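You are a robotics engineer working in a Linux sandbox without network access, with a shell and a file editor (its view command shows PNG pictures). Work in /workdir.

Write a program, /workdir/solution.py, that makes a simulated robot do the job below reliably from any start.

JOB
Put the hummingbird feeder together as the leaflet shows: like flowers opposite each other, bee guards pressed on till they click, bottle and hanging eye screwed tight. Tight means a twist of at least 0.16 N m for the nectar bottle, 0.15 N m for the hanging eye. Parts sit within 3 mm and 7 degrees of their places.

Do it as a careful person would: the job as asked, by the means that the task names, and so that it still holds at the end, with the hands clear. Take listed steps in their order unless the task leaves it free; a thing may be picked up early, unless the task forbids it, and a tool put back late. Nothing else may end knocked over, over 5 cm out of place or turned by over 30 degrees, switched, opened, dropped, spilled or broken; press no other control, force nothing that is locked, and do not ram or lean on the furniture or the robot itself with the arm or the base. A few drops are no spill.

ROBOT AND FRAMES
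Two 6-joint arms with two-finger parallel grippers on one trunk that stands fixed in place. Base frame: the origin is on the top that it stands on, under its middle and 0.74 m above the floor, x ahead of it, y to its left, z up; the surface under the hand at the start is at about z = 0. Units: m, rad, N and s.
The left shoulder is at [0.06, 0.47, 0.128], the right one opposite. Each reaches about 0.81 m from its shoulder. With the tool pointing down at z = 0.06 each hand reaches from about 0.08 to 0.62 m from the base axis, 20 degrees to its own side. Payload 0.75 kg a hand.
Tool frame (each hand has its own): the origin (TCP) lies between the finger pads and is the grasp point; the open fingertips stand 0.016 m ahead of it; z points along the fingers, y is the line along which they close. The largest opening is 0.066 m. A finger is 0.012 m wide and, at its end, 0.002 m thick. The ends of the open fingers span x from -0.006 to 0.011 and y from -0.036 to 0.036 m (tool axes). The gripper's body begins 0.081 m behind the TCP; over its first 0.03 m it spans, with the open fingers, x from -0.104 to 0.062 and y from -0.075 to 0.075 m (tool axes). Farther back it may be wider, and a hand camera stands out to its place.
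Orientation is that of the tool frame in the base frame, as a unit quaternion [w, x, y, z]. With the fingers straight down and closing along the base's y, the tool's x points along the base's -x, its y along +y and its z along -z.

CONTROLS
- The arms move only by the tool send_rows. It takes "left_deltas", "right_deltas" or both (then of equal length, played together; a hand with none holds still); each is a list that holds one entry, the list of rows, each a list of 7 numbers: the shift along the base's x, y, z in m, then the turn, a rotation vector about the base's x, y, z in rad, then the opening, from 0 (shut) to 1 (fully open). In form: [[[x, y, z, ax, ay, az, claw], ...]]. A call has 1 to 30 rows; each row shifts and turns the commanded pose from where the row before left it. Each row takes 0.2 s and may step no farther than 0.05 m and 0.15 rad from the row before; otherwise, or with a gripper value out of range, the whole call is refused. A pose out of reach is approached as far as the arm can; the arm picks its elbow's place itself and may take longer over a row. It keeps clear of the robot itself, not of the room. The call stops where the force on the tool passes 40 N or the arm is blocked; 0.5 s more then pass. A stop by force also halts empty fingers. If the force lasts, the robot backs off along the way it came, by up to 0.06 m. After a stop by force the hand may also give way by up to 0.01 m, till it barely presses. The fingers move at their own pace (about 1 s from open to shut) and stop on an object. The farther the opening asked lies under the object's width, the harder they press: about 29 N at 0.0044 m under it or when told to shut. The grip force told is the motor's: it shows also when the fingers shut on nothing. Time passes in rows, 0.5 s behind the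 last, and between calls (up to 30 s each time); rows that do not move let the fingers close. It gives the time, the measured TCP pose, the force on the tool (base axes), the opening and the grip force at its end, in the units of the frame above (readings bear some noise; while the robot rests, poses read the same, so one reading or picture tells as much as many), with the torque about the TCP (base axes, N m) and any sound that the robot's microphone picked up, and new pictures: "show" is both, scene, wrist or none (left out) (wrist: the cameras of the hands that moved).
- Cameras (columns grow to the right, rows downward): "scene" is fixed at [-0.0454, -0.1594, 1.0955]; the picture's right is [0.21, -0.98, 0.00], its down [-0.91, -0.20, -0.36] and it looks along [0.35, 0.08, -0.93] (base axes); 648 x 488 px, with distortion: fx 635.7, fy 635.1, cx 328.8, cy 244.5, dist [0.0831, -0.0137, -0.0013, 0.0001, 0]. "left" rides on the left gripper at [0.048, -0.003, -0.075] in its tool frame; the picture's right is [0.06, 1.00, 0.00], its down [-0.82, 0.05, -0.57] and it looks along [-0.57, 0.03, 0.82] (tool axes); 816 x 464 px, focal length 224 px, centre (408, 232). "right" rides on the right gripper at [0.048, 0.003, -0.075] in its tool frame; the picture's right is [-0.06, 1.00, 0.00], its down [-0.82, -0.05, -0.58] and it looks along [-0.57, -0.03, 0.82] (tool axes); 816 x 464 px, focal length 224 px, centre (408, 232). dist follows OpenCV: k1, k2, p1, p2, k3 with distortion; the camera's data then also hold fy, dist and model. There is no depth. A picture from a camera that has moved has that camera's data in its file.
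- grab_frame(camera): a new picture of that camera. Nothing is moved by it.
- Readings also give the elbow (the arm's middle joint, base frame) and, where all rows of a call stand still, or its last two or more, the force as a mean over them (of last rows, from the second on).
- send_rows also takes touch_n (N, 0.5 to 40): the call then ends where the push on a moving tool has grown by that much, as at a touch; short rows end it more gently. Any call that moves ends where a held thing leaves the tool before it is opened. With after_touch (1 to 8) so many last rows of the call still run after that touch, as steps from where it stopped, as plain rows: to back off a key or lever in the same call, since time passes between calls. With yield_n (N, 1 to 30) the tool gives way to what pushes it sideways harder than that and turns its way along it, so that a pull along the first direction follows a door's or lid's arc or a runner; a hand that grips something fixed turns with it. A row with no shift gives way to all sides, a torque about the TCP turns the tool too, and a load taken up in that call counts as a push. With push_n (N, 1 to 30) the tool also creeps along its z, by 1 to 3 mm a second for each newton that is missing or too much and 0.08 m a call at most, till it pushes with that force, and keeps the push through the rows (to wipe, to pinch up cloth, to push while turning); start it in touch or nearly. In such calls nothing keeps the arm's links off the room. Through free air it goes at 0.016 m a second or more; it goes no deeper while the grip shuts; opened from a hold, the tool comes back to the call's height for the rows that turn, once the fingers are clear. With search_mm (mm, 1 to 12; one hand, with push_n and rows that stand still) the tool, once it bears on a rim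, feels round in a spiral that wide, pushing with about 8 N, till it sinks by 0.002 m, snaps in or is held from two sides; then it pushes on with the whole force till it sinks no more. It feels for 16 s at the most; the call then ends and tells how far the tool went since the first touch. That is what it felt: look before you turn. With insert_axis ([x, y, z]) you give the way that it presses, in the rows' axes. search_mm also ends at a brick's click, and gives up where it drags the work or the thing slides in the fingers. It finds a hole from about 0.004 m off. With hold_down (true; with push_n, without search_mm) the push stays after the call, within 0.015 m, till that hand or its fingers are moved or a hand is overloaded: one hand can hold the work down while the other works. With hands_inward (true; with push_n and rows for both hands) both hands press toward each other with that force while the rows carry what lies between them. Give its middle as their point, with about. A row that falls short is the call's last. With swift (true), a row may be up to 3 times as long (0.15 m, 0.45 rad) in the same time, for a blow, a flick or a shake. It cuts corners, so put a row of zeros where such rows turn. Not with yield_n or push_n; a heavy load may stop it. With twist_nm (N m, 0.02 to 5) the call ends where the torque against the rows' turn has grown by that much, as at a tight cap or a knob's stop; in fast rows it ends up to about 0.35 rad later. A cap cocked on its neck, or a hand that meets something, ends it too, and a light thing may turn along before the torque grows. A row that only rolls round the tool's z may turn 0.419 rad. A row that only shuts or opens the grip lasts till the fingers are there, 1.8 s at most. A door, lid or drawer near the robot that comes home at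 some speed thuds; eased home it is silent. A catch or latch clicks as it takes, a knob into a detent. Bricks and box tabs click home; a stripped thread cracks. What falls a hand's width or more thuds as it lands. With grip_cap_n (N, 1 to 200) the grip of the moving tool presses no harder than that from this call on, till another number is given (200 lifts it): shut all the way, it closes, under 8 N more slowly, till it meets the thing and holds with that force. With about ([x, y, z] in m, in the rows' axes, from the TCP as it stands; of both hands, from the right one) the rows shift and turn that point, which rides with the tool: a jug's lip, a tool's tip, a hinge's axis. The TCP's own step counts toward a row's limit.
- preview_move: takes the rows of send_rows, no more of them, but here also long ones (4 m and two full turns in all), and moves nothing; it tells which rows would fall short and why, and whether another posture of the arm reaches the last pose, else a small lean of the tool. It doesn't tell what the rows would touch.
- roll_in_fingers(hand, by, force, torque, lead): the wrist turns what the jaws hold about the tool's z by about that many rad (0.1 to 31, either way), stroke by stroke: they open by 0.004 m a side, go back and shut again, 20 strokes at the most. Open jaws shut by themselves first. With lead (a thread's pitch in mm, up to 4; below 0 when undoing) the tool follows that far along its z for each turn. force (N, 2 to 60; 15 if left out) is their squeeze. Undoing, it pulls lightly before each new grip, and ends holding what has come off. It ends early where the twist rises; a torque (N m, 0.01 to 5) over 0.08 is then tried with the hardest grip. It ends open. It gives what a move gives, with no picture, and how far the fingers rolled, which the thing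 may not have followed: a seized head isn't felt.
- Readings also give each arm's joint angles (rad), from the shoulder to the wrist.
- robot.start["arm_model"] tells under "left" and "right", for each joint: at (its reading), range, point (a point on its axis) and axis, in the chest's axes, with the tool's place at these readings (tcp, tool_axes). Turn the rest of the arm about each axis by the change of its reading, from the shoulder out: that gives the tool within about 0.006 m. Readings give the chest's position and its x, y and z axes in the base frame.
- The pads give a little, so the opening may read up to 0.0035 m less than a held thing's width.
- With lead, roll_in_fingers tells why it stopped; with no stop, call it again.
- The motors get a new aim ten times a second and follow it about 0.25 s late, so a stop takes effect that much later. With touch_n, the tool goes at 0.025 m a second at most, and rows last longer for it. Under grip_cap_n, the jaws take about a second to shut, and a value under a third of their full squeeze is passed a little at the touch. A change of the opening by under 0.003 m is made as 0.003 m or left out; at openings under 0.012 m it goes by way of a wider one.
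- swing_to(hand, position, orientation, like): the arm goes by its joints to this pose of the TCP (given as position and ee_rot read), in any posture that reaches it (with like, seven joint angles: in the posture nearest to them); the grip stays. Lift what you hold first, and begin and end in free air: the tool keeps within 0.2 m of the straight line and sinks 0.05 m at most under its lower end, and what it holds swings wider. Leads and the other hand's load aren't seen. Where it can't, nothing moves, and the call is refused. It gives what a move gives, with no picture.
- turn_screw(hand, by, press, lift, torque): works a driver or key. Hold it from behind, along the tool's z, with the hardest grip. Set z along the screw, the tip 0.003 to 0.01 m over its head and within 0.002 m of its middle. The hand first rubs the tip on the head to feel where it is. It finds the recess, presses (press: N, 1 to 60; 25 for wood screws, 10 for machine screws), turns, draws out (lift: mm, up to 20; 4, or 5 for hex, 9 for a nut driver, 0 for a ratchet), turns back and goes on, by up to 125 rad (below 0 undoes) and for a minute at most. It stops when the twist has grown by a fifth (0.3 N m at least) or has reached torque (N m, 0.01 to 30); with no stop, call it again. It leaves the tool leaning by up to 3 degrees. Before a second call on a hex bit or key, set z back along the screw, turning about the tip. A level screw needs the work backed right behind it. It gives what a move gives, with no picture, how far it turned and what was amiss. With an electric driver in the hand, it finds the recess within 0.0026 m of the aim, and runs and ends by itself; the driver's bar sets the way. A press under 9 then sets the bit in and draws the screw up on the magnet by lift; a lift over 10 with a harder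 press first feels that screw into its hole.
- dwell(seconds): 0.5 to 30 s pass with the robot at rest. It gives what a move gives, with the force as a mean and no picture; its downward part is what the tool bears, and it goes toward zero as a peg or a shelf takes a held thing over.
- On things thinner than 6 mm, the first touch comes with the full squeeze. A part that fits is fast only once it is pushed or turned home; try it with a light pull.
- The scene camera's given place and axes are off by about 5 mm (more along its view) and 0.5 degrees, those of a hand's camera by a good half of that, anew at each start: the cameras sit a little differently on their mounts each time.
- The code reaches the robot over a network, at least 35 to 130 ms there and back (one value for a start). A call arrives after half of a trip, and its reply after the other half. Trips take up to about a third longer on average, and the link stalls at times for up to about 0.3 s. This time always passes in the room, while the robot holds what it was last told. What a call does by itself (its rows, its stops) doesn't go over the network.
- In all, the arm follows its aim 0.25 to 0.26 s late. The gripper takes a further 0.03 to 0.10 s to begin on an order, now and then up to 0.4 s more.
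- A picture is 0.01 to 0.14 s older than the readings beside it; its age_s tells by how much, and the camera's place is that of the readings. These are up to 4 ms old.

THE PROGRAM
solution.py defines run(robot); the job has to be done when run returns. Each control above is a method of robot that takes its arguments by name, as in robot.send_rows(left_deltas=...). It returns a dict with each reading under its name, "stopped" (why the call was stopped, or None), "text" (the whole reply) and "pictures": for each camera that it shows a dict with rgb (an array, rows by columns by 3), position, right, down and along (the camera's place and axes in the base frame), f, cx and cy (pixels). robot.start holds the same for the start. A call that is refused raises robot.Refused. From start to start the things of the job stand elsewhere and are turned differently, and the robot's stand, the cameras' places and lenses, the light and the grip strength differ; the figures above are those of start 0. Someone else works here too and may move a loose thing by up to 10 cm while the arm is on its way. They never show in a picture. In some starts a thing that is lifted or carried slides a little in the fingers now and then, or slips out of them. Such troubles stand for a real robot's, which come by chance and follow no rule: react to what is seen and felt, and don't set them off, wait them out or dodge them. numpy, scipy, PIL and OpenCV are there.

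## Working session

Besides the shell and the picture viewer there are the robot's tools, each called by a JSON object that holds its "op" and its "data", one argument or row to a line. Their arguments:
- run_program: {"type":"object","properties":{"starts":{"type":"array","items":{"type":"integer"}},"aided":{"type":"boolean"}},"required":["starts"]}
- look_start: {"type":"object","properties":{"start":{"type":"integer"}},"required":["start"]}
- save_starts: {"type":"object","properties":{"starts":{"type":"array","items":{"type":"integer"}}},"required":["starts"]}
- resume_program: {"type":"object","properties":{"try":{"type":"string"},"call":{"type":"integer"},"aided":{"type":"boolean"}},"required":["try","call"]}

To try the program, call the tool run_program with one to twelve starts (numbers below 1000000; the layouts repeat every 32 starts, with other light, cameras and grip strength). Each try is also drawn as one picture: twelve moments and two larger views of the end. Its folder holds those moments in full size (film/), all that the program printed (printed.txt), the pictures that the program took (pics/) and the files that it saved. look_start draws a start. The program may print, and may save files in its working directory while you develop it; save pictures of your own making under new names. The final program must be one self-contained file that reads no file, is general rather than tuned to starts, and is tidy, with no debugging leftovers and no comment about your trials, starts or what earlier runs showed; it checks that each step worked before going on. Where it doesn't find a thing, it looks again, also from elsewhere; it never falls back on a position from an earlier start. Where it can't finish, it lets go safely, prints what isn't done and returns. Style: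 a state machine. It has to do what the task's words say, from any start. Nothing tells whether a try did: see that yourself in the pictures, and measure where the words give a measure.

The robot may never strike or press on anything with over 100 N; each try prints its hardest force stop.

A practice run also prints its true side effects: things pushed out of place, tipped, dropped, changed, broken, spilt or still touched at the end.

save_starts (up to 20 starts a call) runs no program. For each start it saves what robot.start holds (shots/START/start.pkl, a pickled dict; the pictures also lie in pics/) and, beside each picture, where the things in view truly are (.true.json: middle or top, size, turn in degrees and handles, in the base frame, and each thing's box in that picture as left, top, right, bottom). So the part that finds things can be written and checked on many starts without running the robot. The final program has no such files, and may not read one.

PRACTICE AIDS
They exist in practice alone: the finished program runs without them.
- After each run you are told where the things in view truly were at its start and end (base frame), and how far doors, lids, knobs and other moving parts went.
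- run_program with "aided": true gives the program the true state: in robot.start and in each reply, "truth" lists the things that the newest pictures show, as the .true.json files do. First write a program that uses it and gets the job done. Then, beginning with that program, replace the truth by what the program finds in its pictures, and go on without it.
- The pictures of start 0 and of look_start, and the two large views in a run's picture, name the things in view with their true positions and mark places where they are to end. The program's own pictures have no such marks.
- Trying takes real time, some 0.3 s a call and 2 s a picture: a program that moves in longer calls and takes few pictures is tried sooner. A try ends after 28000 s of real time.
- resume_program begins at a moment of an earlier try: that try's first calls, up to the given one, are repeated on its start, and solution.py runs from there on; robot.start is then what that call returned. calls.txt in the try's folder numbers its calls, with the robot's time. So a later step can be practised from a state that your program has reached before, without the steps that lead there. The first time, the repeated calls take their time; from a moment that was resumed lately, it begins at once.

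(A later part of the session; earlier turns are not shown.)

```bash
cd /workdir && cat src/70_mounting.py src/80_machine.py
```

```text
# ----------------------------------------------------------------- mounting

RING_SEAT, RING_RELEASE, OVER_BASE = 0.012, 0.0325, 0.038
FLOWER_SEAT, GUARD_REST, GUARD_SEAT, GUARD_HEIGHT, BOTTLE_SEAT = 0.034, 0.048, 0.046, 0.0145, 0.034
MOAT_SEAT, STUD_END = BOTTLE_SEAT + CAP_TOP, BOTTLE_SEAT + STUD_TOP
EYE_SEAT = MOAT_SEAT + HUB_TOP
PROBES = np.array([[0, 0, 0], [0, 0, 0], [1, 0, 0], [-1, 0, 0], [0, 1, 0], [0, -1, 0]]) * 0.0013
SEATED = [0.001, 0.001, 0.004, 0.05, 0.05, 0.1]
ROLL_END = 2.7
Thread = collections.namedtuple("Thread", "seat pitch length period")
THREADS = {NECTAR_BOTTLE: Thread(BOTTLE_SEAT, 0.003, 26, 0.01), HANGING_EYE: Thread(EYE_SEAT, 0.0012, 45, math.pi)}
TIGHT = 0.33


class Mounting:
    """Puts the parts on the base. Each method makes one move and checks it."""

    def __init__(self, scene, handling):
        self.scene, self.handling, self.base, self.arm = scene, handling, scene.base, scene.right

    def plan(self, part, spots, leans=(0.0,), arms=None, spins=every(24)):
        """A move that brings the part to one of these spots on the base; one that is out of reach is brought nearer."""
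        def bonus(hand, spot):
            """The camera is to face the base's middle; for a thread the wrist is to have room to roll on."""
            if part.kind in THREADS:
                return -0.5 * self.arm.joints_for(hand)[5] if self.arm.ease(hand) > 0 else NEVER
            return 0.8 * unit(-self.base.pose[:2, :2] @ spot[:2]) @ hand[:2, 0]

        def goals(grasp):
            poses = [(self.base.pose @ frame(spot, about_z(spin)), spot) for spot in spots for spin in spins]
            return [(bonus(pose @ grasp, spot), pose) for pose, spot in poses]

        move = self.handling.plan(part, arms or [self.arm], leans, goals, self.base.whole) if part.upright else None
        if move is None:
            self.handling.prepare(part)
        return move

    def locate(self, view, spot, mark=None, origin=None):
        """Where the picture has a spot of the base; a mark is a shape close to the spot, at origin on the base."""
        if self.scene.mounted(NECTAR_BOTTLE):
            found = fit(view, mark, self.base.pose @ frame(origin), [0.005, 0.005, 0.0005] + [0.001] * 3, WIDE)
            if not found.good(0.45, 12):
                raise Trouble("the bottle's stud is not where it was")
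            return carry(found.pose, spot - origin)
        found = self.scene.fit_base(view, self.base.pose)
        if not found.good(0.45, 60):
            raise Trouble("the base is not where it was")
        self.scene.note(self.base, levelled(found.pose))
        close = fit_holes(view, mark, found.pose @ frame(origin), 0.006) if mark else Fit(None)
        if not close.good(0.7, 12):
            return carry(found.pose, spot)
        seen = carry(close.pose, spot - origin)
        self.scene.note(self.base, on_table(*self.base.place, heading(seen - carry(found.pose, UP * spot[2])) - heading(spot)))
        return seen

    def insert(self, move, spot, entry, mark=None, origin=None, peek=0.0, hover=0.004):
        """Lines the held part up over a spot of the base and lowers it so far in; gives the spot as it was seen."""
        def off(target):
            return (arm.pose @ move.held)[:3, 3] - target

        arm = move.arm
        for attempt, probe in enumerate(PROBES):
            aside = -(move.goal @ move.grasp)[:3, 0] * (peek + 0.004 * (attempt % 2) * (peek > 0))
            arm.travel(move.hand_for(carry(self.base.pose, spot) + UP * 0.02 + aside))
            for _ in range(1 if mark else 2):
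                target = self.locate(self.handling.look_in_hand(move, 0.0015), spot, mark, origin) + probe
                if norm(off(target)[:2]) > 0.0007 or off(target)[2] > hover + 0.004:
                    arm.settle(move.hand_for(target + UP * hover), point=move.held[:3, 3])
            above = arm.pose
            arm.descend(shifted(above, -UP * (off(target)[2] + entry)), 0.002)
            depth, slipped = -off(target)[2], self.handling.slipped(move)
            if depth > 0.55 * entry and not slipped:
                return target
            arm.glide(shifted(above, UP * 0.01))
            if slipped:
                raise Trouble(f"the {move.part.kind.name} has slipped in the fingers")
            if depth < -0.0035:
                raise Trouble(f"something is in the {move.part.kind.name}'s way")
        raise Trouble(f"the {move.part.kind.name} does not go in")

    def slip_on(self, move, spot, seat, **seeing):
        """Takes a part, slides it down over the pin that ends at the spot and lets it go on its seat."""
        self.handling.take(move)
        target = self.insert(move, spot, 0.007, **seeing)
        move.arm.descend(move.hand_for(target + UP * (seat + 0.001 - spot[2])), 0.003, 0.002)
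        self.release(move, frame([*spot[:2], seat], levelled(inverse(self.base.pose) @ move.goal)[:3, :3]), True)

    def sits(self, arm, part):
        """Whether a picture shows the part level on its seat, measured against the base where that is in view."""
        view, pose = arm.look(), part.pose
        if part.kind is BEE_GUARD:
            return fit_holes(view, SIEVE, pose, 0.005).good(0.7)
        base = self.scene.fit_base(view, self.base.pose)
        if base.good(0.45, 60):
            pose = base.pose @ part.seat
        if part.kind is PERCH_RING:
            view = view.without(ROUND_BASE.solids, pose @ inverse(part.seat))
        spins = every(3) / 5 if part.kind in ON_SPOUTS else [0.0]
        found = max((fit(view, part.shape, pose @ frame(axes=about_z(spin)), SEATED, (8, 5, 3, 2)) for spin in spins),
                    key=lambda option: option.agreement)
        return found.good(0.42) and found.pose[2, 3] - pose[2, 3] < 0.006 and found.pose[2, 2] > math.cos(0.12)

    def release(self, move, seat, fast, aside=None):
        """Lets go of a part and checks that it sits there, if need be with a second look from higher up."""
        arm, part = move.arm, move.part
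        self.handling.let_go(move, self.base.pose @ seat, aside)
        self.scene.mount(part, seat)
        if not self.sits(arm, part):
            arm.glide(shifted(arm.pose, UP * 0.015), 0.01)
            if not self.sits(arm, part):
                raise Trouble(f"the {part.kind.name} does not sit on its place")
        part.fast = fast

    def hand_over(self, spot):
        """A pose with the fingertips at a spot of the base and the camera towards the base's middle."""
        top = carry(self.base.pose, spot)
        hands = [frame(top, hand_axes(yaw)) @ frame(-TIP) for yaw in every(24)]
        return max(hands, key=lambda hand: self.handling.comfort(self.arm, hand, 0.0, self.base.whole)
                   + unit(self.base.place - top[:2]) @ hand[:2, 0])

    def inspect(self, part):
        """Looks again at a part that did not seem to sit; gives whether it does."""
        self.scene.use(self.arm)
        self.arm.opening = FULL_OPENING
        for height in (0.04, 0.07):
            if not part.fast:
                self.arm.travel(self.hand_over(part.seat[:3, 3] + UP * (height + max(0.04 - part.seat[2, 3], 0.0))))
                if not self.scene.mounted(NECTAR_BOTTLE):
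                    self.locate(self.arm.look(), UP)
                part.fast = self.sits(self.arm, part)
        return part.fast

    def recheck(self, part):
        if not self.inspect(part):
            raise Trouble(f"the {part.kind.name} still does not sit on its place")

    def ring(self, ring):
        """The ring is let go with the fingertips just over the base, and brushed outwards so that it cannot hang on it."""
        move = self.plan(ring, [UP * RING_RELEASE], SMALL_LEANS[:7], self.scene.arms, every(8))
        if move:
            arm = move.arm
            self.handling.take(move)
            arm.travel(shifted(move.goal @ inverse(move.held), UP * 0.032))
            spin = inverse(levelled(self.base.pose)) @ move.goal
            for height in (0.013, 0.0):
                centre = self.locate(self.handling.look_in_hand(move), UP * OVER_BASE)
                hand = frame(centre, (self.base.pose @ spin)[:3, :3]) @ inverse(move.held)
                lowest = carry(hand, np.vstack(fingers(arm.width)))[:, 2].min()
                arm.settle(shifted(hand, UP * (height + centre[2] - lowest)), 0.001)
            self.release(move, frame(UP * RING_SEAT, spin[:3, :3]), True, 0.007 * unit((hand[:3, 3] - centre) * [1, 1, 0]))

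    def brush(self, ring):
        """Pushes the wall of a ring that hangs on the base's shoulder outwards, one side after the other."""
        for side in circle(0.058, OVER_BASE, count=4):
            if self.inspect(ring):
                return
            hand, outwards = self.hand_over(side), self.base.pose[:3, :2] @ unit(side[:2]) * 0.012
            self.arm.opening = 0.0
            self.arm.travel(shifted(hand, UP * 0.025))
            self.arm.grip(0.0)
            for shift in (0.0, outwards, outwards + UP * 0.03):
                self.arm.glide(shifted(hand, shift), 0.003)
        self.recheck(ring)

    def flower(self, flower):
        """Like flowers go on opposite spouts."""
        taken = {round(heading(other.seat[:3, 3]) / (math.pi / 2) - 0.5) % 4: other.kind
                 for other in self.scene.mounted(PINK_FLOWER, WHITE_FLOWER)}
        spouts = [k for k in range(4) if k not in taken and taken.get((k + 2) % 4, flower.kind) is flower.kind
                  and flower.kind not in (taken.get((k + 1) % 4), taken.get((k + 3) % 4))]
        move = self.plan(flower, [SPOUTS[k] + UP * SPOUT_TOP for k in spouts], SMALL_LEANS[:5])
        if move:
            self.slip_on(move, (inverse(self.base.pose) @ move.goal)[:3, 3], FLOWER_SEAT)

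    def guard(self, guard):
        """A guard slides down its spout by itself once its mouth is over the tip."""
        spouts = [spout for spout in SPOUTS
                  if all(norm(other.seat[:2, 3] - spout[:2]) > 0.01 for other in self.scene.mounted(BEE_GUARD))]
        move = self.plan(guard, [spout + UP * SPOUT_TOP for spout in spouts], SMALL_LEANS[:5])
        if move:
            spot = (inverse(self.base.pose) @ move.goal)[:3, 3]
            clicks = self.scene.link.clicks
            self.handling.take(move)
            self.insert(move, spot, 0.006, SPOUT, spot * [1, 1, 0], 0.013)
            clicked = self.scene.link.clicks > clicks
            self.release(move, frame([*spot[:2], GUARD_SEAT if clicked else GUARD_REST]), clicked)

    def press(self, guard):
        """Presses a guard with the shut fingertips, harder and harder, till it clicks."""
        arm, spot, clicks = self.arm, guard.seat[:3, 3] + UP * GUARD_HEIGHT, self.scene.link.clicks
        self.scene.use(arm)
        arm.opening = 0.0
        for probe in PROBES[1:5]:
            hand, top = self.hand_over(spot), carry(self.base.pose, spot)
            arm.travel(shifted(hand, UP * 0.015 - hand[:3, 0] * 0.01))
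            arm.grip(0.0, 40)
            hand = shifted(hand, self.locate(arm.look(), spot, SIEVE, guard.seat[:3, 3]) - top + 0.6 * probe)
            arm.settle(shifted(hand, UP * 0.003), 0.001)
            for push in (4, 10, 15, 20, 25, 29, 33):
                stopped = arm.bear(arm.solve(hand), push)
                guard.fast, sunk = self.scene.link.clicks > clicks, arm.pose[2, 3] < hand[2, 3] - 0.006
                if guard.fast or stopped or sunk:
                    break
            arm.anchor()
            arm.bear(arm.solve(hand), 0)
            arm.glide(shifted(hand, UP * 0.025))
            if guard.fast:
                guard.seat[2, 3] = GUARD_SEAT
                return
            if sunk:
                break
        raise Trouble("a bee guard has not clicked")

    def bottle(self, bottle):
        spot = UP * COLLAR_TOP
        move = self.plan(bottle, [spot])
        if move:
            self.handling.take(move)
            self.insert(move, spot, 0.004, hover=0.006)
            self.screw(move)

    def moat(self, moat):
        spot = UP * STUD_END
        move = self.plan(moat, [spot])
        if move:
            self.slip_on(move, spot, MOAT_SEAT, mark=CAP, origin=UP * BOTTLE_SEAT, peek=0.032)

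    def eye(self, eye):
        spot = UP * STUD_END
        move = self.plan(eye, [spot])
        if move:
            self.handling.take(move)
            self.insert(move, spot, 0.003, STUD, UP * BOTTLE_SEAT, 0.015)
            self.screw(move)

    def screw_again(self, part):
        """Takes a new grip on a part that is on its thread but not yet tight."""
        grasps = [grasp for grasp in part.grip.grasps(part.pose, 0.0) if self.arm.ease(part.pose @ grasp) > 0.05]
        if not grasps:
            raise Trouble(f"the {part.kind.name} is out of reach")
        move = Move(0.0, self.arm, part, min(grasps, key=lambda grasp: self.arm.solve(part.pose @ grasp)[5]), part.pose)
        self.handling.seize(move)
        self.screw(move)

    def screw(self, move):
        """Turns the held part down its thread with the wrist, taking a new grip after each stroke, and tightens it."""
        arm, part, thread = self.arm, move.part, THREADS[move.part.kind]
        foot = (arm.pose @ move.held)[:3, 3]
        hand, travel, turned = frame([*foot[:2], 0.0], arm.pose[:3, :3]), max(foot[2] - thread.seat, 0.0), 0.0
        lowest, lead, tight = arm.pose[2, 3] - travel, thread.pitch / (2 * math.pi), False
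        self.scene.note(self.base, on_table(*foot[:2], heading(self.base.pose[:3, 0])))

        def joints(height, roll):
            return np.r_[arm.solve(shifted(hand, UP * height))[:5], roll]

        while not tight and turned < 1.5 * thread.length:
            height, start = arm.pose[2, 3], arm.joints[5]
            arm.bear(joints(height, start), 9)
            stopped = arm.bear(joints(height - lead * (ROLL_END - start), ROLL_END), 9, twist_nm=0.1)
            arm.anchor()
            height, roll, self.handling.carrying = arm.pose[2, 3], arm.joints[5], None
            turned += max(roll - start, 0.5)
            self.scene.mount(part, frame(UP * thread.seat, levelled(inverse(self.base.pose) @ arm.pose @ move.held)[:3, :3]))
            if stopped or turned > thread.length:
                tight = self.tighten(joints(height, roll))
            if not tight:
                roll = arm.joints[5]
                back = (roll + ROLL_END) % thread.period - ROLL_END if roll > -ROLL_END else roll
                self.regrip(move, joints(height, roll), joints(lowest + max(travel - lead * turned, 0.0), back))
        self.release(move, part.seat, tight)
        if not tight:
            raise Trouble(f"the {part.kind.name} is not screwed tight")

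    def regrip(self, move, q, anew):
        self.arm.bear(q, 0)
        self.arm.grip(max(move.grip.opening, 0.046))
        self.arm.bear(anew, 0)
        self.arm.grip(0.0)
        self.handling.check_grip(move)

    def tighten(self, q):
        """Turns on till the wrist lags by the twist wanted, pressing so that the base does not turn along."""
        arm, tight = self.arm, False
        for push in (16, 21, 25):
            q[5] = arm.joints[5]
            arm.bear(q, push)
            for _ in range(8):
                q[5] += 0.012
                stopped = arm.bear(q, push)
                tight = (arm.aim[5] - arm.joints[5]) * STIFFNESS[5] > TIGHT
                if tight or stopped:
                    break
            if tight or stopped:
                break
        arm.anchor()
        q[5] = arm.joints[5]
        arm.bear(q, 0)
        return tight


# ------------------------------------------------------------ state machine

State = enum.Enum("State", "CALIBRATE SURVEY RING FLOWERS GUARDS BOTTLE MOAT EYE FINISH RECOVER")
MOST_TROUBLES, MOST_MOVES = 6, 40


class Job:
    """Each state makes one move and names the next state; any trouble leads to RECOVER and a new survey."""

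    def __init__(self, robot):
        self.scene = Scene(robot)
        self.handling = Handling(self.scene)
        self.mounting = Mounting(self.scene, self.handling)
        self.visits, self.troubles, self.shots = collections.Counter(), collections.Counter(), None

    def run(self):
        state = State.CALIBRATE
        while state:
            self.visits[state] += 1
            try:
                state = getattr(self, state.name.lower())() if self.visits[state] <= MOST_MOVES else self.finish()
            except Surprise:
                continue
            except Trouble as trouble:
                print(f"{state.name}: {trouble}")
                self.troubles[state] += 1
                state = State.RECOVER if self.troubles[state] <= MOST_TROUBLES else self.finish()

    def next_loose(self, *kinds):
        """The part of these kinds to take next, or None if all are on."""
        if len(self.scene.mounted(*kinds)) == sum(kind.count for kind in kinds):
            return None
        if not self.scene.loose(*kinds):
            raise Trouble(f"no loose {' or '.join(kind.name for kind in kinds)} is to be seen")
        return min(self.scene.loose(*kinds), key=lambda part: self.scene.right.distance(part.place))

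    def advance(self, kinds, mount, fasten):
        """Makes one move towards having these parts on and fast; False if they are."""
        resting = [part for part in self.scene.mounted(*kinds) if not part.fast]
        part = resting[0] if resting else self.next_loose(*kinds)
        arm, reach = (self.scene.left, RING_REACH) if PERCH_RING in kinds and not resting else (self.scene.right, WORK_REACH)
        if part and not self.handling.stage(arm, reach):
            (fasten if resting else mount)(part)
        return part is not None

    def calibrate(self):
        self.shots = self.scene.tour()
        self.scene.place_base([shot.view() for shot in self.shots], ANYHOW)
        self.scene.calibrate_both()
        return State.SURVEY

    def survey(self):
        shots, self.shots = self.shots or self.scene.tour(), None
        self.scene.survey([shot.view() for shot in shots])
        for further in (self.scene.overlook_all, self.scene.tour):
            if self.scene.missing(*LOOSE_KINDS):
                shots += further()
                self.scene.survey([shot.view() for shot in shots])
        return State.RING

    def ring(self):
        return State.RING if self.advance([PERCH_RING], self.mounting.ring, self.mounting.brush) else State.FLOWERS

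    def flowers(self):
        return State.FLOWERS if self.advance([PINK_FLOWER, WHITE_FLOWER], self.mounting.flower, self.mounting.recheck) else State.GUARDS

    def guards(self):
        return State.GUARDS if self.advance([BEE_GUARD], self.mounting.guard, self.mounting.press) else State.BOTTLE

    def bottle(self):
        return State.BOTTLE if self.advance([NECTAR_BOTTLE], self.mounting.bottle, self.mounting.screw_again) else State.MOAT

    def moat(self):
        return State.MOAT if self.advance([ANT_MOAT], self.mounting.moat, self.mounting.recheck) else State.EYE

    def eye(self):
        return State.EYE if self.advance([HANGING_EYE], self.mounting.eye, self.mounting.screw_again) else State.FINISH

    def recover(self):
        self.handling.free_hands()
        return State.SURVEY if self.visits[State.SURVEY] else State.CALIBRATE

    def finish(self):
        try:
            self.handling.free_hands()
        except Trouble as trouble:
            print(f"The hands did not get home: {trouble}")
        left = [kind.name for kind in LOOSE_KINDS if sum(part.fast for part in self.scene.mounted(kind)) < kind.count]
        print(f"Not done: {', '.join(left)}." if left else "The feeder is put together.")


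def run(robot):
    Job(robot).run()
```

```bash
cd /workdir && cat src/20_vision.py src/30_parts.py src/32_kinds.py
```

```text
# ------------------------------------------------------------------ vision

WOOD = np.array([190.0, 157.0, 116.0], np.float32)


def ramp(value, low, high):
    return np.clip((value - low) / (high - low), 0.0, 1.0)


def tints(rgb):
    r, g, b = rgb[..., 0], rgb[..., 1], rgb[..., 2]
    return (r - g) / (r + g + 12), (g - b) / (g + b + 12), rgb.max(axis=-1)


def likeness(colour, rgb):
    """How much (0 to 1) white-balanced pixels look like the named colour."""
    warm, sallow, bright = tints(rgb)
    if colour == "red":
        return ramp(warm - 0.5 * np.abs(sallow), 0.13, 0.33)
    if colour == "green":
        return ramp(warm, 0.02, -0.14)
    if colour == "yellow":
        return ramp(sallow - 0.7 * np.abs(warm), 0.17, 0.33)
    if colour == "pink":
        return ramp(warm - 1.5 * sallow, 0.0, 0.2) * ramp(sallow + 0.3 * (0.3 - warm), 0.1, 0.04) * ramp(warm, 0.5, 0.4)
    if colour == "white":
        return ramp(np.abs(warm) + np.abs(sallow), 0.17, 0.08) * ramp(bright, 70, 110)
    if colour == "glossy red":
        glare = ramp(sallow - 0.15 * warm, 0.05, 0.02) * ramp(bright, 175, 205) * ramp(warm, 0.0, 0.03)
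        return np.maximum(likeness("red", rgb), glare)
    if colour == "glass":
        return np.maximum(likeness("white", rgb), likeness("red", rgb))
    if colour == "dark":
        return ramp(bright, 150, 90)
    if colour == "black":
        return np.maximum(ramp(bright, 115, 75) * ramp(np.abs(warm) + np.abs(sallow), 0.24, 0.12), ramp(bright, 60, 42))
    return ramp(np.abs(warm - 0.09) + np.abs(sallow - 0.15), 0.2, 0.12)


class Shape:
    """A part as its colour, convex solids whose union makes its outline, and rims of dark holes (at z = 0, underneath)."""

    def __init__(self, colour, solids, holes=()):
        self.colour, self.solids, self.holes = colour, solids, holes


def circle(radius, z, centre=(0.0, 0.0), count=48):
    a = np.linspace(0, 2 * math.pi, count, endpoint=False)
    return np.stack([centre[0] + radius * np.cos(a), centre[1] + radius * np.sin(a), np.full(count, z)], axis=1)


def lathe(profile, centre=(0.0, 0.0), count=48):
    return np.vstack([circle(radius, z, centre, count) for radius, z in profile])


class View:
    """One picture with the camera's pose, white-balanced on the table's wood."""

    def __init__(self, picture, camera):
        self.camera, self.focal = camera, picture["f"]
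        self.middle = np.array([picture["cx"], picture["cy"]]) - 0.5
        rgb = np.asarray(picture["rgb"], np.float32)
        self.size = np.array(rgb.shape[1::-1])
        self.rgb = cv2.GaussianBlur(rgb, (0, 0), 0.6) * (WOOD / self.wood_in(rgb))
        self.hidden = np.zeros(rgb.shape[:2], np.uint8)

    def wood_in(self, rgb):
        v, u = np.mgrid[2:rgb.shape[0]:6, 2:rgb.shape[1]:6]
        pixels, spots = rgb[v, u].reshape(-1, 3), self.on_level(np.stack([u.ravel(), v.ravel()], 1), 0.0)
        warm, sallow, bright = tints(pixels)
        keep = ((np.abs(spots[:, 0] - 0.3) < 0.35) & (np.abs(spots[:, 1]) < 0.55) & (bright > 75)
                & (np.abs(warm - 0.06) < 0.14) & (sallow > -0.06) & (sallow < 0.35))
        return np.median(pixels[keep], axis=0) if keep.sum() > 200 else WOOD

    def project(self, points):
        local = (np.asarray(points) - self.camera[:3, 3]) @ self.camera[:3, :3]
        return self.focal * local[..., :2] / np.maximum(local[..., 2:], 0.004) + self.middle

    def rays(self, pixels):
        flat = (np.asarray(pixels, float) - self.middle) / self.focal
        return np.concatenate([flat, np.ones(flat.shape[:-1] + (1,))], axis=-1) @ self.camera[:3, :3].T

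    def on_level(self, pixels, z):
        rays = self.rays(pixels)
        return self.camera[:3, 3] + rays * (z - self.camera[2, 3]) / np.minimum(rays[..., 2:], -1e-6)

    def sample(self, pixels, image=None):
        grid = pixels.astype(np.float32)
        return cv2.remap(self.rgb if image is None else image, grid[..., 0], grid[..., 1], cv2.INTER_LINEAR,
                         borderMode=cv2.BORDER_REPLICATE)

    def marked(self, mask, pixels):
        """Whether pixels lie in the mask or outside of the picture."""
        whole = np.round(pixels).astype(int)
        inside = np.clip(whole, 0, self.size - 1)
        return (mask[inside[..., 1], inside[..., 0]] > 0) | (whole != inside).any(axis=-1)

    def read(self, image, points):
        """An image's values at these points, and whether each is in plain and steep enough view."""
        pixels = self.project(points)
        whole = np.clip(np.round(pixels).astype(int), 0, self.size - 1)
        offset = points - self.camera[:3, 3]
        steep = (np.hypot(offset[..., 0], offset[..., 1]) < -1.5 * offset[..., 2]) & (offset @ self.camera[:3, 2] > 0.02)
        return image[whole[..., 1], whole[..., 0]], steep & ~self.marked(self.hidden, pixels)

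    def outline_of(self, solids, pose):
        mask = np.zeros_like(self.hidden)
        for solid in solids:
            points = carry(pose, solid)
            points = points[(points - self.camera[:3, 3]) @ self.camera[:3, 2] > 0.004]
            if len(points):
                hull = cv2.convexHull(np.clip(self.project(points), -4000, 4000).astype(np.float32))
                cv2.fillConvexPoly(mask, np.round(hull[:, 0] * 16).astype(np.int32), 1, shift=4)
        return mask

    def without(self, solids, pose, margin=2, spared=()):
        """The same view with these solids hidden."""
        view = copy.copy(self)
        mask = cv2.dilate(self.outline_of(solids, pose), np.ones((2 * margin + 1,) * 2, np.uint8))
        view.hidden = self.hidden | (mask & ~self.outline_of(spared, pose))
        return view

    def contour(self, shape, pose):
        """Visible points of the shape's outline and hole rims, their normals in the picture, and which are rims."""
        mask = self.outline_of(shape.solids, pose)
        height = carry(inverse(pose), self.camera[:3, 3])[2]
        facing = [hole for hole in shape.holes if (height - hole[0, 2] if hole[0, 2] else -height) > 0.02]
        points, normals, rims = [], [], []
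        for solid, is_rim in [(s, False) for s in shape.solids] + [(hole, True) for hole in facing]:
            flat = np.clip(self.project(carry(pose, solid)), -4000, 4000)
            corner = cv2.convexHull(flat.astype(np.float32), returnPoints=False)[:, 0]
            after = np.roll(corner, -1)
            sides = flat[after] - flat[corner]
            lengths = np.linalg.norm(sides, axis=1) + 1e-9
            ends = np.cumsum(lengths)
            marks = np.linspace(0, ends[-1], int(np.clip(ends[-1] / 2.5, 10, 200)), endpoint=False)
            side = np.searchsorted(ends, marks, side="right")
            share = (1 - (ends[side] - marks) / lengths[side])[:, None]
            point = solid[corner[side]] * (1 - share) + solid[after[side]] * share
            normal = sides[side][:, ::-1] * [1, -1] / lengths[side, None]
            where = self.project(carry(pose, point))
            normal *= np.sign(np.sum(normal * (where - flat[corner].mean(axis=0)), axis=1))[:, None]
            seen = ~(self.marked(self.hidden, where + 2 * normal) | self.marked(self.hidden, where - 2 * normal))
            if not is_rim:
                seen &= ~self.marked(mask, where + 1.8 * normal)
            points.append(point[seen])
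            normals.append(normal[seen])
            rims.append(np.full(seen.sum(), is_rim))
        return np.vstack(points), np.vstack(normals), np.concatenate(rims)

    def edges(self, colour, where, normals, rims, reach):
        """How far along the normals the picture's edges lie, and whether one was found."""
        span = 5
        steps = np.arange(-2 * reach - span - 2, 2 * reach + span + 3) / 2
        line = where[:, None] + steps[:, None] * normals[:, None]
        rgb = self.sample(line)
        like, light = likeness(colour, rgb), np.log(rgb.max(axis=-1) + 15)
        signal = np.where(rims[:, None], -1.6 * light, like)
        total = np.cumsum(np.pad(signal, ((0, 0), (1, 0))), axis=1)
        k = np.arange(span + 2, len(steps) - span - 2)
        drop = (total[:, k] - total[:, k - span] - total[:, k + span + 1] + total[:, k + 1]) / span
        drop = np.where(rims[:, None], drop * like[:, k + span], drop)
        blocked = self.marked(self.hidden, line)
        drop *= ~(blocked[:, k - span] | blocked[:, k + span])
        best = np.argmax(drop * np.exp(-0.5 * (steps[k] / (1.2 * reach)) ** 2), axis=1)
        rows = np.arange(len(where))
        found, centre = drop[rows, best] > 0.25, k[best]
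        window = rgb[rows[:, None], centre[:, None] + np.arange(-span, span + 1)]
        inner, outer = window[:, :2].mean(axis=1), window[:, -2:].mean(axis=1)
        contrast = np.sum((inner - outer) ** 2, axis=1)
        mix = np.clip(np.einsum("nsc,nc->ns", window - outer[:, None], inner - outer) / (contrast[:, None] + 1), 0, 1)
        return steps[centre] + (mix.sum(axis=1) - span - 0.5) / 2, found & (contrast > 150)


class Fit:
    """A pose with the share of the visible contour that agrees with it, and how much of it was visible."""

    def __init__(self, pose, agreement=0.0, points=0, spread=None):
        self.pose, self.agreement, self.points, self.spread = pose, agreement, points, spread

    @property
    def merit(self):
        return self.agreement * math.sqrt(self.points)

    def good(self, agreement=0.55, points=16):
        return self.agreement >= agreement and self.points >= points


def fit(view, shape, guess, doubt, reaches=(8, 4, 2, 2), axes=np.eye(3)):
    """Moves a shape onto the picture's edges. doubt: sigmas of the guess's shift and turn along these axes."""
    pose, own = guess, np.kron(np.eye(2), guess[:3, :3].T @ axes)
    weight = own @ np.diag(1 / np.square(doubt)) @ own.T
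    for reach in reaches:
        points, normals, rims = view.contour(shape, pose)
        if len(points) < 6:
            return Fit(guess)
        where = view.project(carry(pose, points))
        offsets, found = view.edges(shape.colour, where, normals, rims, reach)
        if found.sum() < 5:
            return Fit(guess, 0.0, len(points))
        target = (where + offsets[:, None] * normals)[found]
        model, normal = points[found], normals[found]
        for scale in (reach, reach / 2, reach / 3):
            now = view.project(carry(pose, model))
            miss = np.sum((target - now) * normal, axis=1)
            moves = [np.broadcast_to(axis, model.shape) for axis in np.eye(3)] + [np.cross(a, model) for a in np.eye(3)]
            slope = np.stack([np.sum((view.project(carry(pose, model + 1e-5 * m)) - now) * normal, axis=1) / 1e-5
                              for m in moves], axis=1)
            trust = 0.5 / (1 + (miss / scale) ** 2) ** 2
            back = inverse(pose) @ guess
            gain = slope.T @ (slope * trust[:, None]) + weight
            change = np.linalg.solve(gain, slope.T @ (trust * miss) + weight @ np.r_[back[:3, 3], turn_of(back[:3, :3])])
            pose = pose @ frame(change[:3], turn(change[3:]))
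    miss = np.sum((target - view.project(carry(pose, model))) * normal, axis=1)
    return Fit(pose, float(np.sum(np.abs(miss) < 1.2)) / len(points), len(points), np.linalg.inv(gain))


# -------------------------------------------------------------------- parts

MM = 0.001
FULL_OPENING = 0.066
SPOUTS = [np.array([0.052 * math.cos(a), 0.052 * math.sin(a), 0.0]) for a in np.radians([45, 135, 225, 315])]
SPOUT_TOP, COLLAR_TOP = 0.055, 0.047


def turned(*profile, centre=(0.0, 0.0), count=48):
    """A round solid from (radius, height) pairs in millimetres."""
    return lathe(np.array(profile) * MM, centre, count)


COLLAR = turned((23.5, 34), (23.5, 47))
ROUND_BASE = Shape("red", [turned((76, 6), (76, 11), count=72), turned((72, 11), (72, 28.5), (68.4, 34), count=72), COLLAR],
                   [circle(0.019, COLLAR_TOP)])
SPOUT = Shape("red", [turned((4, 46), (4, 54), (3, 55), count=16)], [circle(0.0016, SPOUT_TOP, count=12)])
STEMS, BORES = ([points + spout for spout in SPOUTS] for points in (SPOUT.solids[0], SPOUT.holes[0]))
BASE = Shape("red", ROUND_BASE.solids + STEMS, ROUND_BASE.holes + BORES)
RINGED_BASE = Shape("red", [turned((73.5, 22.7), (72, 28.5), (68.4, 34), count=72), COLLAR] + STEMS, BASE.holes)


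def hoop(profile, count, corners=3):
    """A ring with this cross-section, (radius, height) pairs in millimetres, as convex pieces."""
    return [np.array([[r * math.cos(a), r * math.sin(a), z] for r, z in profile
                      for a in np.linspace(k, k + 1, corners) * 2 * math.pi / count]) * MM for k in range(count)]


def tube(radius, z, thickness):
    return circle(thickness, 0, (radius, z), 8)[:, :2]


PETALS = circle(0.01155, 0, count=5)
FLOWERS = {colour: Shape(colour, [turned((6.85, 5.7), (6.85, 11.6), centre=p, count=14) for p in PETALS]
                         + [turned((10.5, 0), (10.5, 12), count=20)], [circle(0.00485, z, count=16) for z in (0.012, 0.0)])
           for colour in ("pink", "white")}
GUARD = Shape("yellow", [turned((7.85, 0), (7.85, 10.9), (4.2, 14.5), count=24)], [circle(0.0049, 0.0, count=16)])
SIEVE = Shape("yellow", [], [circle(0.0008, 0.0145, hole, 6) for hole in circle(0.00265, 0, count=6)])
MOAT = Shape("green", [turned((23.4, 0), (27.7, 17.2))], [circle(0.0045, 0.011, count=16)])
SPOKE = np.array([[r, y, z] for r in (78, 97) for y in (-2.6, 2.6) for z in (0.8, 4)]) * MM
RING = Shape("green", hoop([(74.3, 0), (74.3, 11.7), (78.2, 11.7), (78.2, 0)], 24) + hoop(tube(97.4, 2.6, 2.5), 24)
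             + [SPOKE @ about_z(k * math.pi / 4).T for k in range(8)])
EYE_RING_HEIGHT = 0.0307
EYE = Shape("black", [turned((11.4, -0.2), (11.4, 11.5), (7.5, 17.5), count=24)]
            + [piece[:, [0, 2, 1]] + UP * EYE_RING_HEIGHT for piece in hoop(tube(14, 0, 3.5), 12, 2)])
CAP_TOP, STUD_TOP, HUB_TOP = 0.122, 0.141, 0.011
CAP = Shape("glossy red", [turned((23, 119), (23, 122)), turned((3.5, 122), (3.5, 141), count=16)])
STUD = Shape("red", [turned((3.5, 133), (3.5, 141), count=16)])
BOTTLE = Shape("glossy red", CAP.solids + [turned((22.8, 14.7), (22.8, 17.4))])
GLASS = [turned((17.8, 0.3), (17.8, 15), count=24), turned((20.8, 17.4), (20.8, 26.3), count=24),
         turned((20.8, 26.3), (27.5, 47), (27.5, 113.3), (22.6, 119), count=24)]
WHOLE_BOTTLE = Shape("glass", BOTTLE.solids + GLASS)
LEAFLET_LEAN = math.radians(27)
LEAFLET = np.array([[0.0, y, z] for y in np.linspace(-0.215, 0.215, 20) for z in np.linspace(-0.005, 0.305, 16)])


def mirrored(points, opening):
    return [(np.array(points) * MM + [0, opening / 2, 0]) * [1, side, 1] for side in (-1, 1)]


def fingers(opening):
    return mirrored([[8.4, -0.1, 15.2], [-1.5, -0.1, 15.2], [8.4, 1.6, 15.2],
                     [19.1, 27, -40], [-21.4, 5.4, -40], [-21.4, 27, -40]], opening)


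def finger_roots(opening):
    return mirrored([[27, 17, -40], [27, 300, -40], [-24, 4, -40], [-30, 4, -55], [-200, 4, -60], [-200, 300, -60]], opening)


TIP = np.array([0.0034, 0.0, 0.0152])


def every(count, first=0.0):
    return first + np.arange(count) * 2 * math.pi / count


class Grip:
    """Where the pads take a part (mm): its width there, the heights on it, and how far behind the fingertips."""

    def __init__(self, width, force, heights, depth, spins=None, aside=0.0, on_axis=False):
        self.width, self.force, self.spins = width * MM, force, spins
        self.spots = [np.array([0.0, y, z]) * MM for z in heights for y in sorted({aside, -aside})]
        self.pad = TIP * [not on_axis, 0, 1] - UP * depth * MM
        self.opening = min(self.width + 0.018, FULL_OPENING)

    def grasps(self, pose, lean):
        """Poses of the hand in the part's axes that close level."""
        spins = every(24, heading(pose[2, :2])) if self.spins is None else self.spins
        return [frame(about_z(spin) @ spot, hand_axes(spin, lean)) @ frame(-self.pad)
                for spot in self.spots for spin in spins if abs(pose[2, :3] @ about_z(spin)[:, 1]) < 0.2]


class Kind:
    """A sort of part: its looks and grips, upright and lying, and the room it takes (discs of height and radius, mm).

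    It may be let go at a tilt of up to slack and still stand; from its head it is turned to the tilt halfway.
    """

    def __init__(self, name, count, shape, discs, grip, lying_grip=None, lying_shape=None, studs=(), slack=0.0, halfway=1.53):
        self.name, self.count, self.shape, self.grip, self.slack, self.halfway = name, count, shape, grip, slack, halfway
        self.lying_shape, self.lying_grip = lying_shape or shape, lying_grip or grip
        self.discs = np.array([[0, 0, z * MM, r * MM] for z, r in discs] + list(studs))
        self.radius, self.middle = self.discs[:, 3].max(), UP * self.discs[:, 2].max() / 2
        self.hull = np.vstack([circle(r, z, (x, y), 8 if r < 0.05 else 16) for x, y, z, r in self.discs])
        self.skin = np.vstack(self.lying_shape.solids + [circle(r, z, (x, y)) for x, y, z, r in self.discs if r > 0.02 or z == 0])

    def shape_at(self, pose):
        return self.shape if pose[2, 2] > 0.9 else self.lying_shape

    def cylinders(self, pose):
        lean = norm(pose[:2, 2])
        return [(x, y, radius, z + radius * lean)
                for (x, y, z), radius in zip(carry(pose, self.discs[:, :3]), self.discs[:, 3])]

    def resting(self, place, axes):
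        """The pose with these axes that touches the table, with the part's middle over place."""
        return frame([*(place[:2] - axes[:2] @ self.middle), -(self.skin @ axes[2]).min()], axes)


FEEDER_BASE = Kind("base", 1, BASE, [(0, 70), (11, 76), (34, 72), (47, 23.5)], Grip(47, 40, [43], 6),
                   studs=[[*spout[:2], SPOUT_TOP, 0.004] for spout in SPOUTS])
PERCH_RING = Kind("perch ring", 1, RING, [(0, 78), (3, 100), (12, 78)], Grip(3.9, 40, [9], 3.5, every(8, math.pi / 8), 76.2))
PINK_FLOWER, WHITE_FLOWER = (Kind(f"{colour} flower", 2, FLOWERS[colour], [(0, 10.5), (12, 18)],
                                  Grip(35, 25, [8.6], 5.6, every(10, math.pi / 2)), halfway=1.25)
                             for colour in ("pink", "white"))
BEE_GUARD = Kind("bee guard", 4, GUARD, [(0, 7.85), (11, 7.85), (14.5, 4.2)], Grip(15.7, 40, [7], 5), slack=0.28)
NECTAR_BOTTLE = Kind("bottle", 1, CAP, [(0, 18), (17, 23), (48, 29), (70, 29), (91, 29), (112, 29), (122, 23), (141, 3.5)],
                     Grip(58, 40, [100], 14, on_axis=True), Grip(58, 40, [80, 100, 60], 9), WHOLE_BOTTLE)
ANT_MOAT = Kind("ant moat", 1, MOAT, [(0, 23.4), (17.2, 27.7)], Grip(55.4, 15, [16], 10))
HANGING_EYE = Kind("hanging eye", 1, EYE, [(0, 11.4), (11.5, 11.4), (30.7, 17.5), (48, 5)],
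                   Grip(7, 40, [42], 18, every(2), on_axis=True), Grip(35, 25, [30.7], 2.5, every(2, math.pi / 2)), slack=0.28)
LOOSE_KINDS = (PERCH_RING, NECTAR_BOTTLE, ANT_MOAT, PINK_FLOWER, WHITE_FLOWER, BEE_GUARD, HANGING_EYE)
ON_SPOUTS = (PINK_FLOWER, WHITE_FLOWER, BEE_GUARD)
FEEDER_GRIP = Grip(58, 40, [134], 14, on_axis=True)


class Part:
    """One part; seat is its pose in the base's axes once it is on, and it is fast once that is checked."""

    def __init__(self, kind, pose):
        self.kind, self.pose, self.seat, self.fast, self.riders = kind, pose, None, False, []

    @property
    def upright(self):
        return self.pose[2, 2] > 0.9

    @property
    def shape(self):
        return self.kind.shape_at(self.pose)

    @property
    def grip(self):
        if any(rider.kind is NECTAR_BOTTLE for rider in self.riders):
            return FEEDER_GRIP
        return self.kind.grip if self.upright else self.kind.lying_grip

    @property
    def place(self):
        return carry(self.pose, self.kind.middle)[:2]

    @property
    def whole(self):
        return [self] + self.riders

    @property
    def hull(self):
        return np.vstack([self.kind.hull] + [carry(rider.seat, rider.kind.hull) for rider in self.riders])
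```

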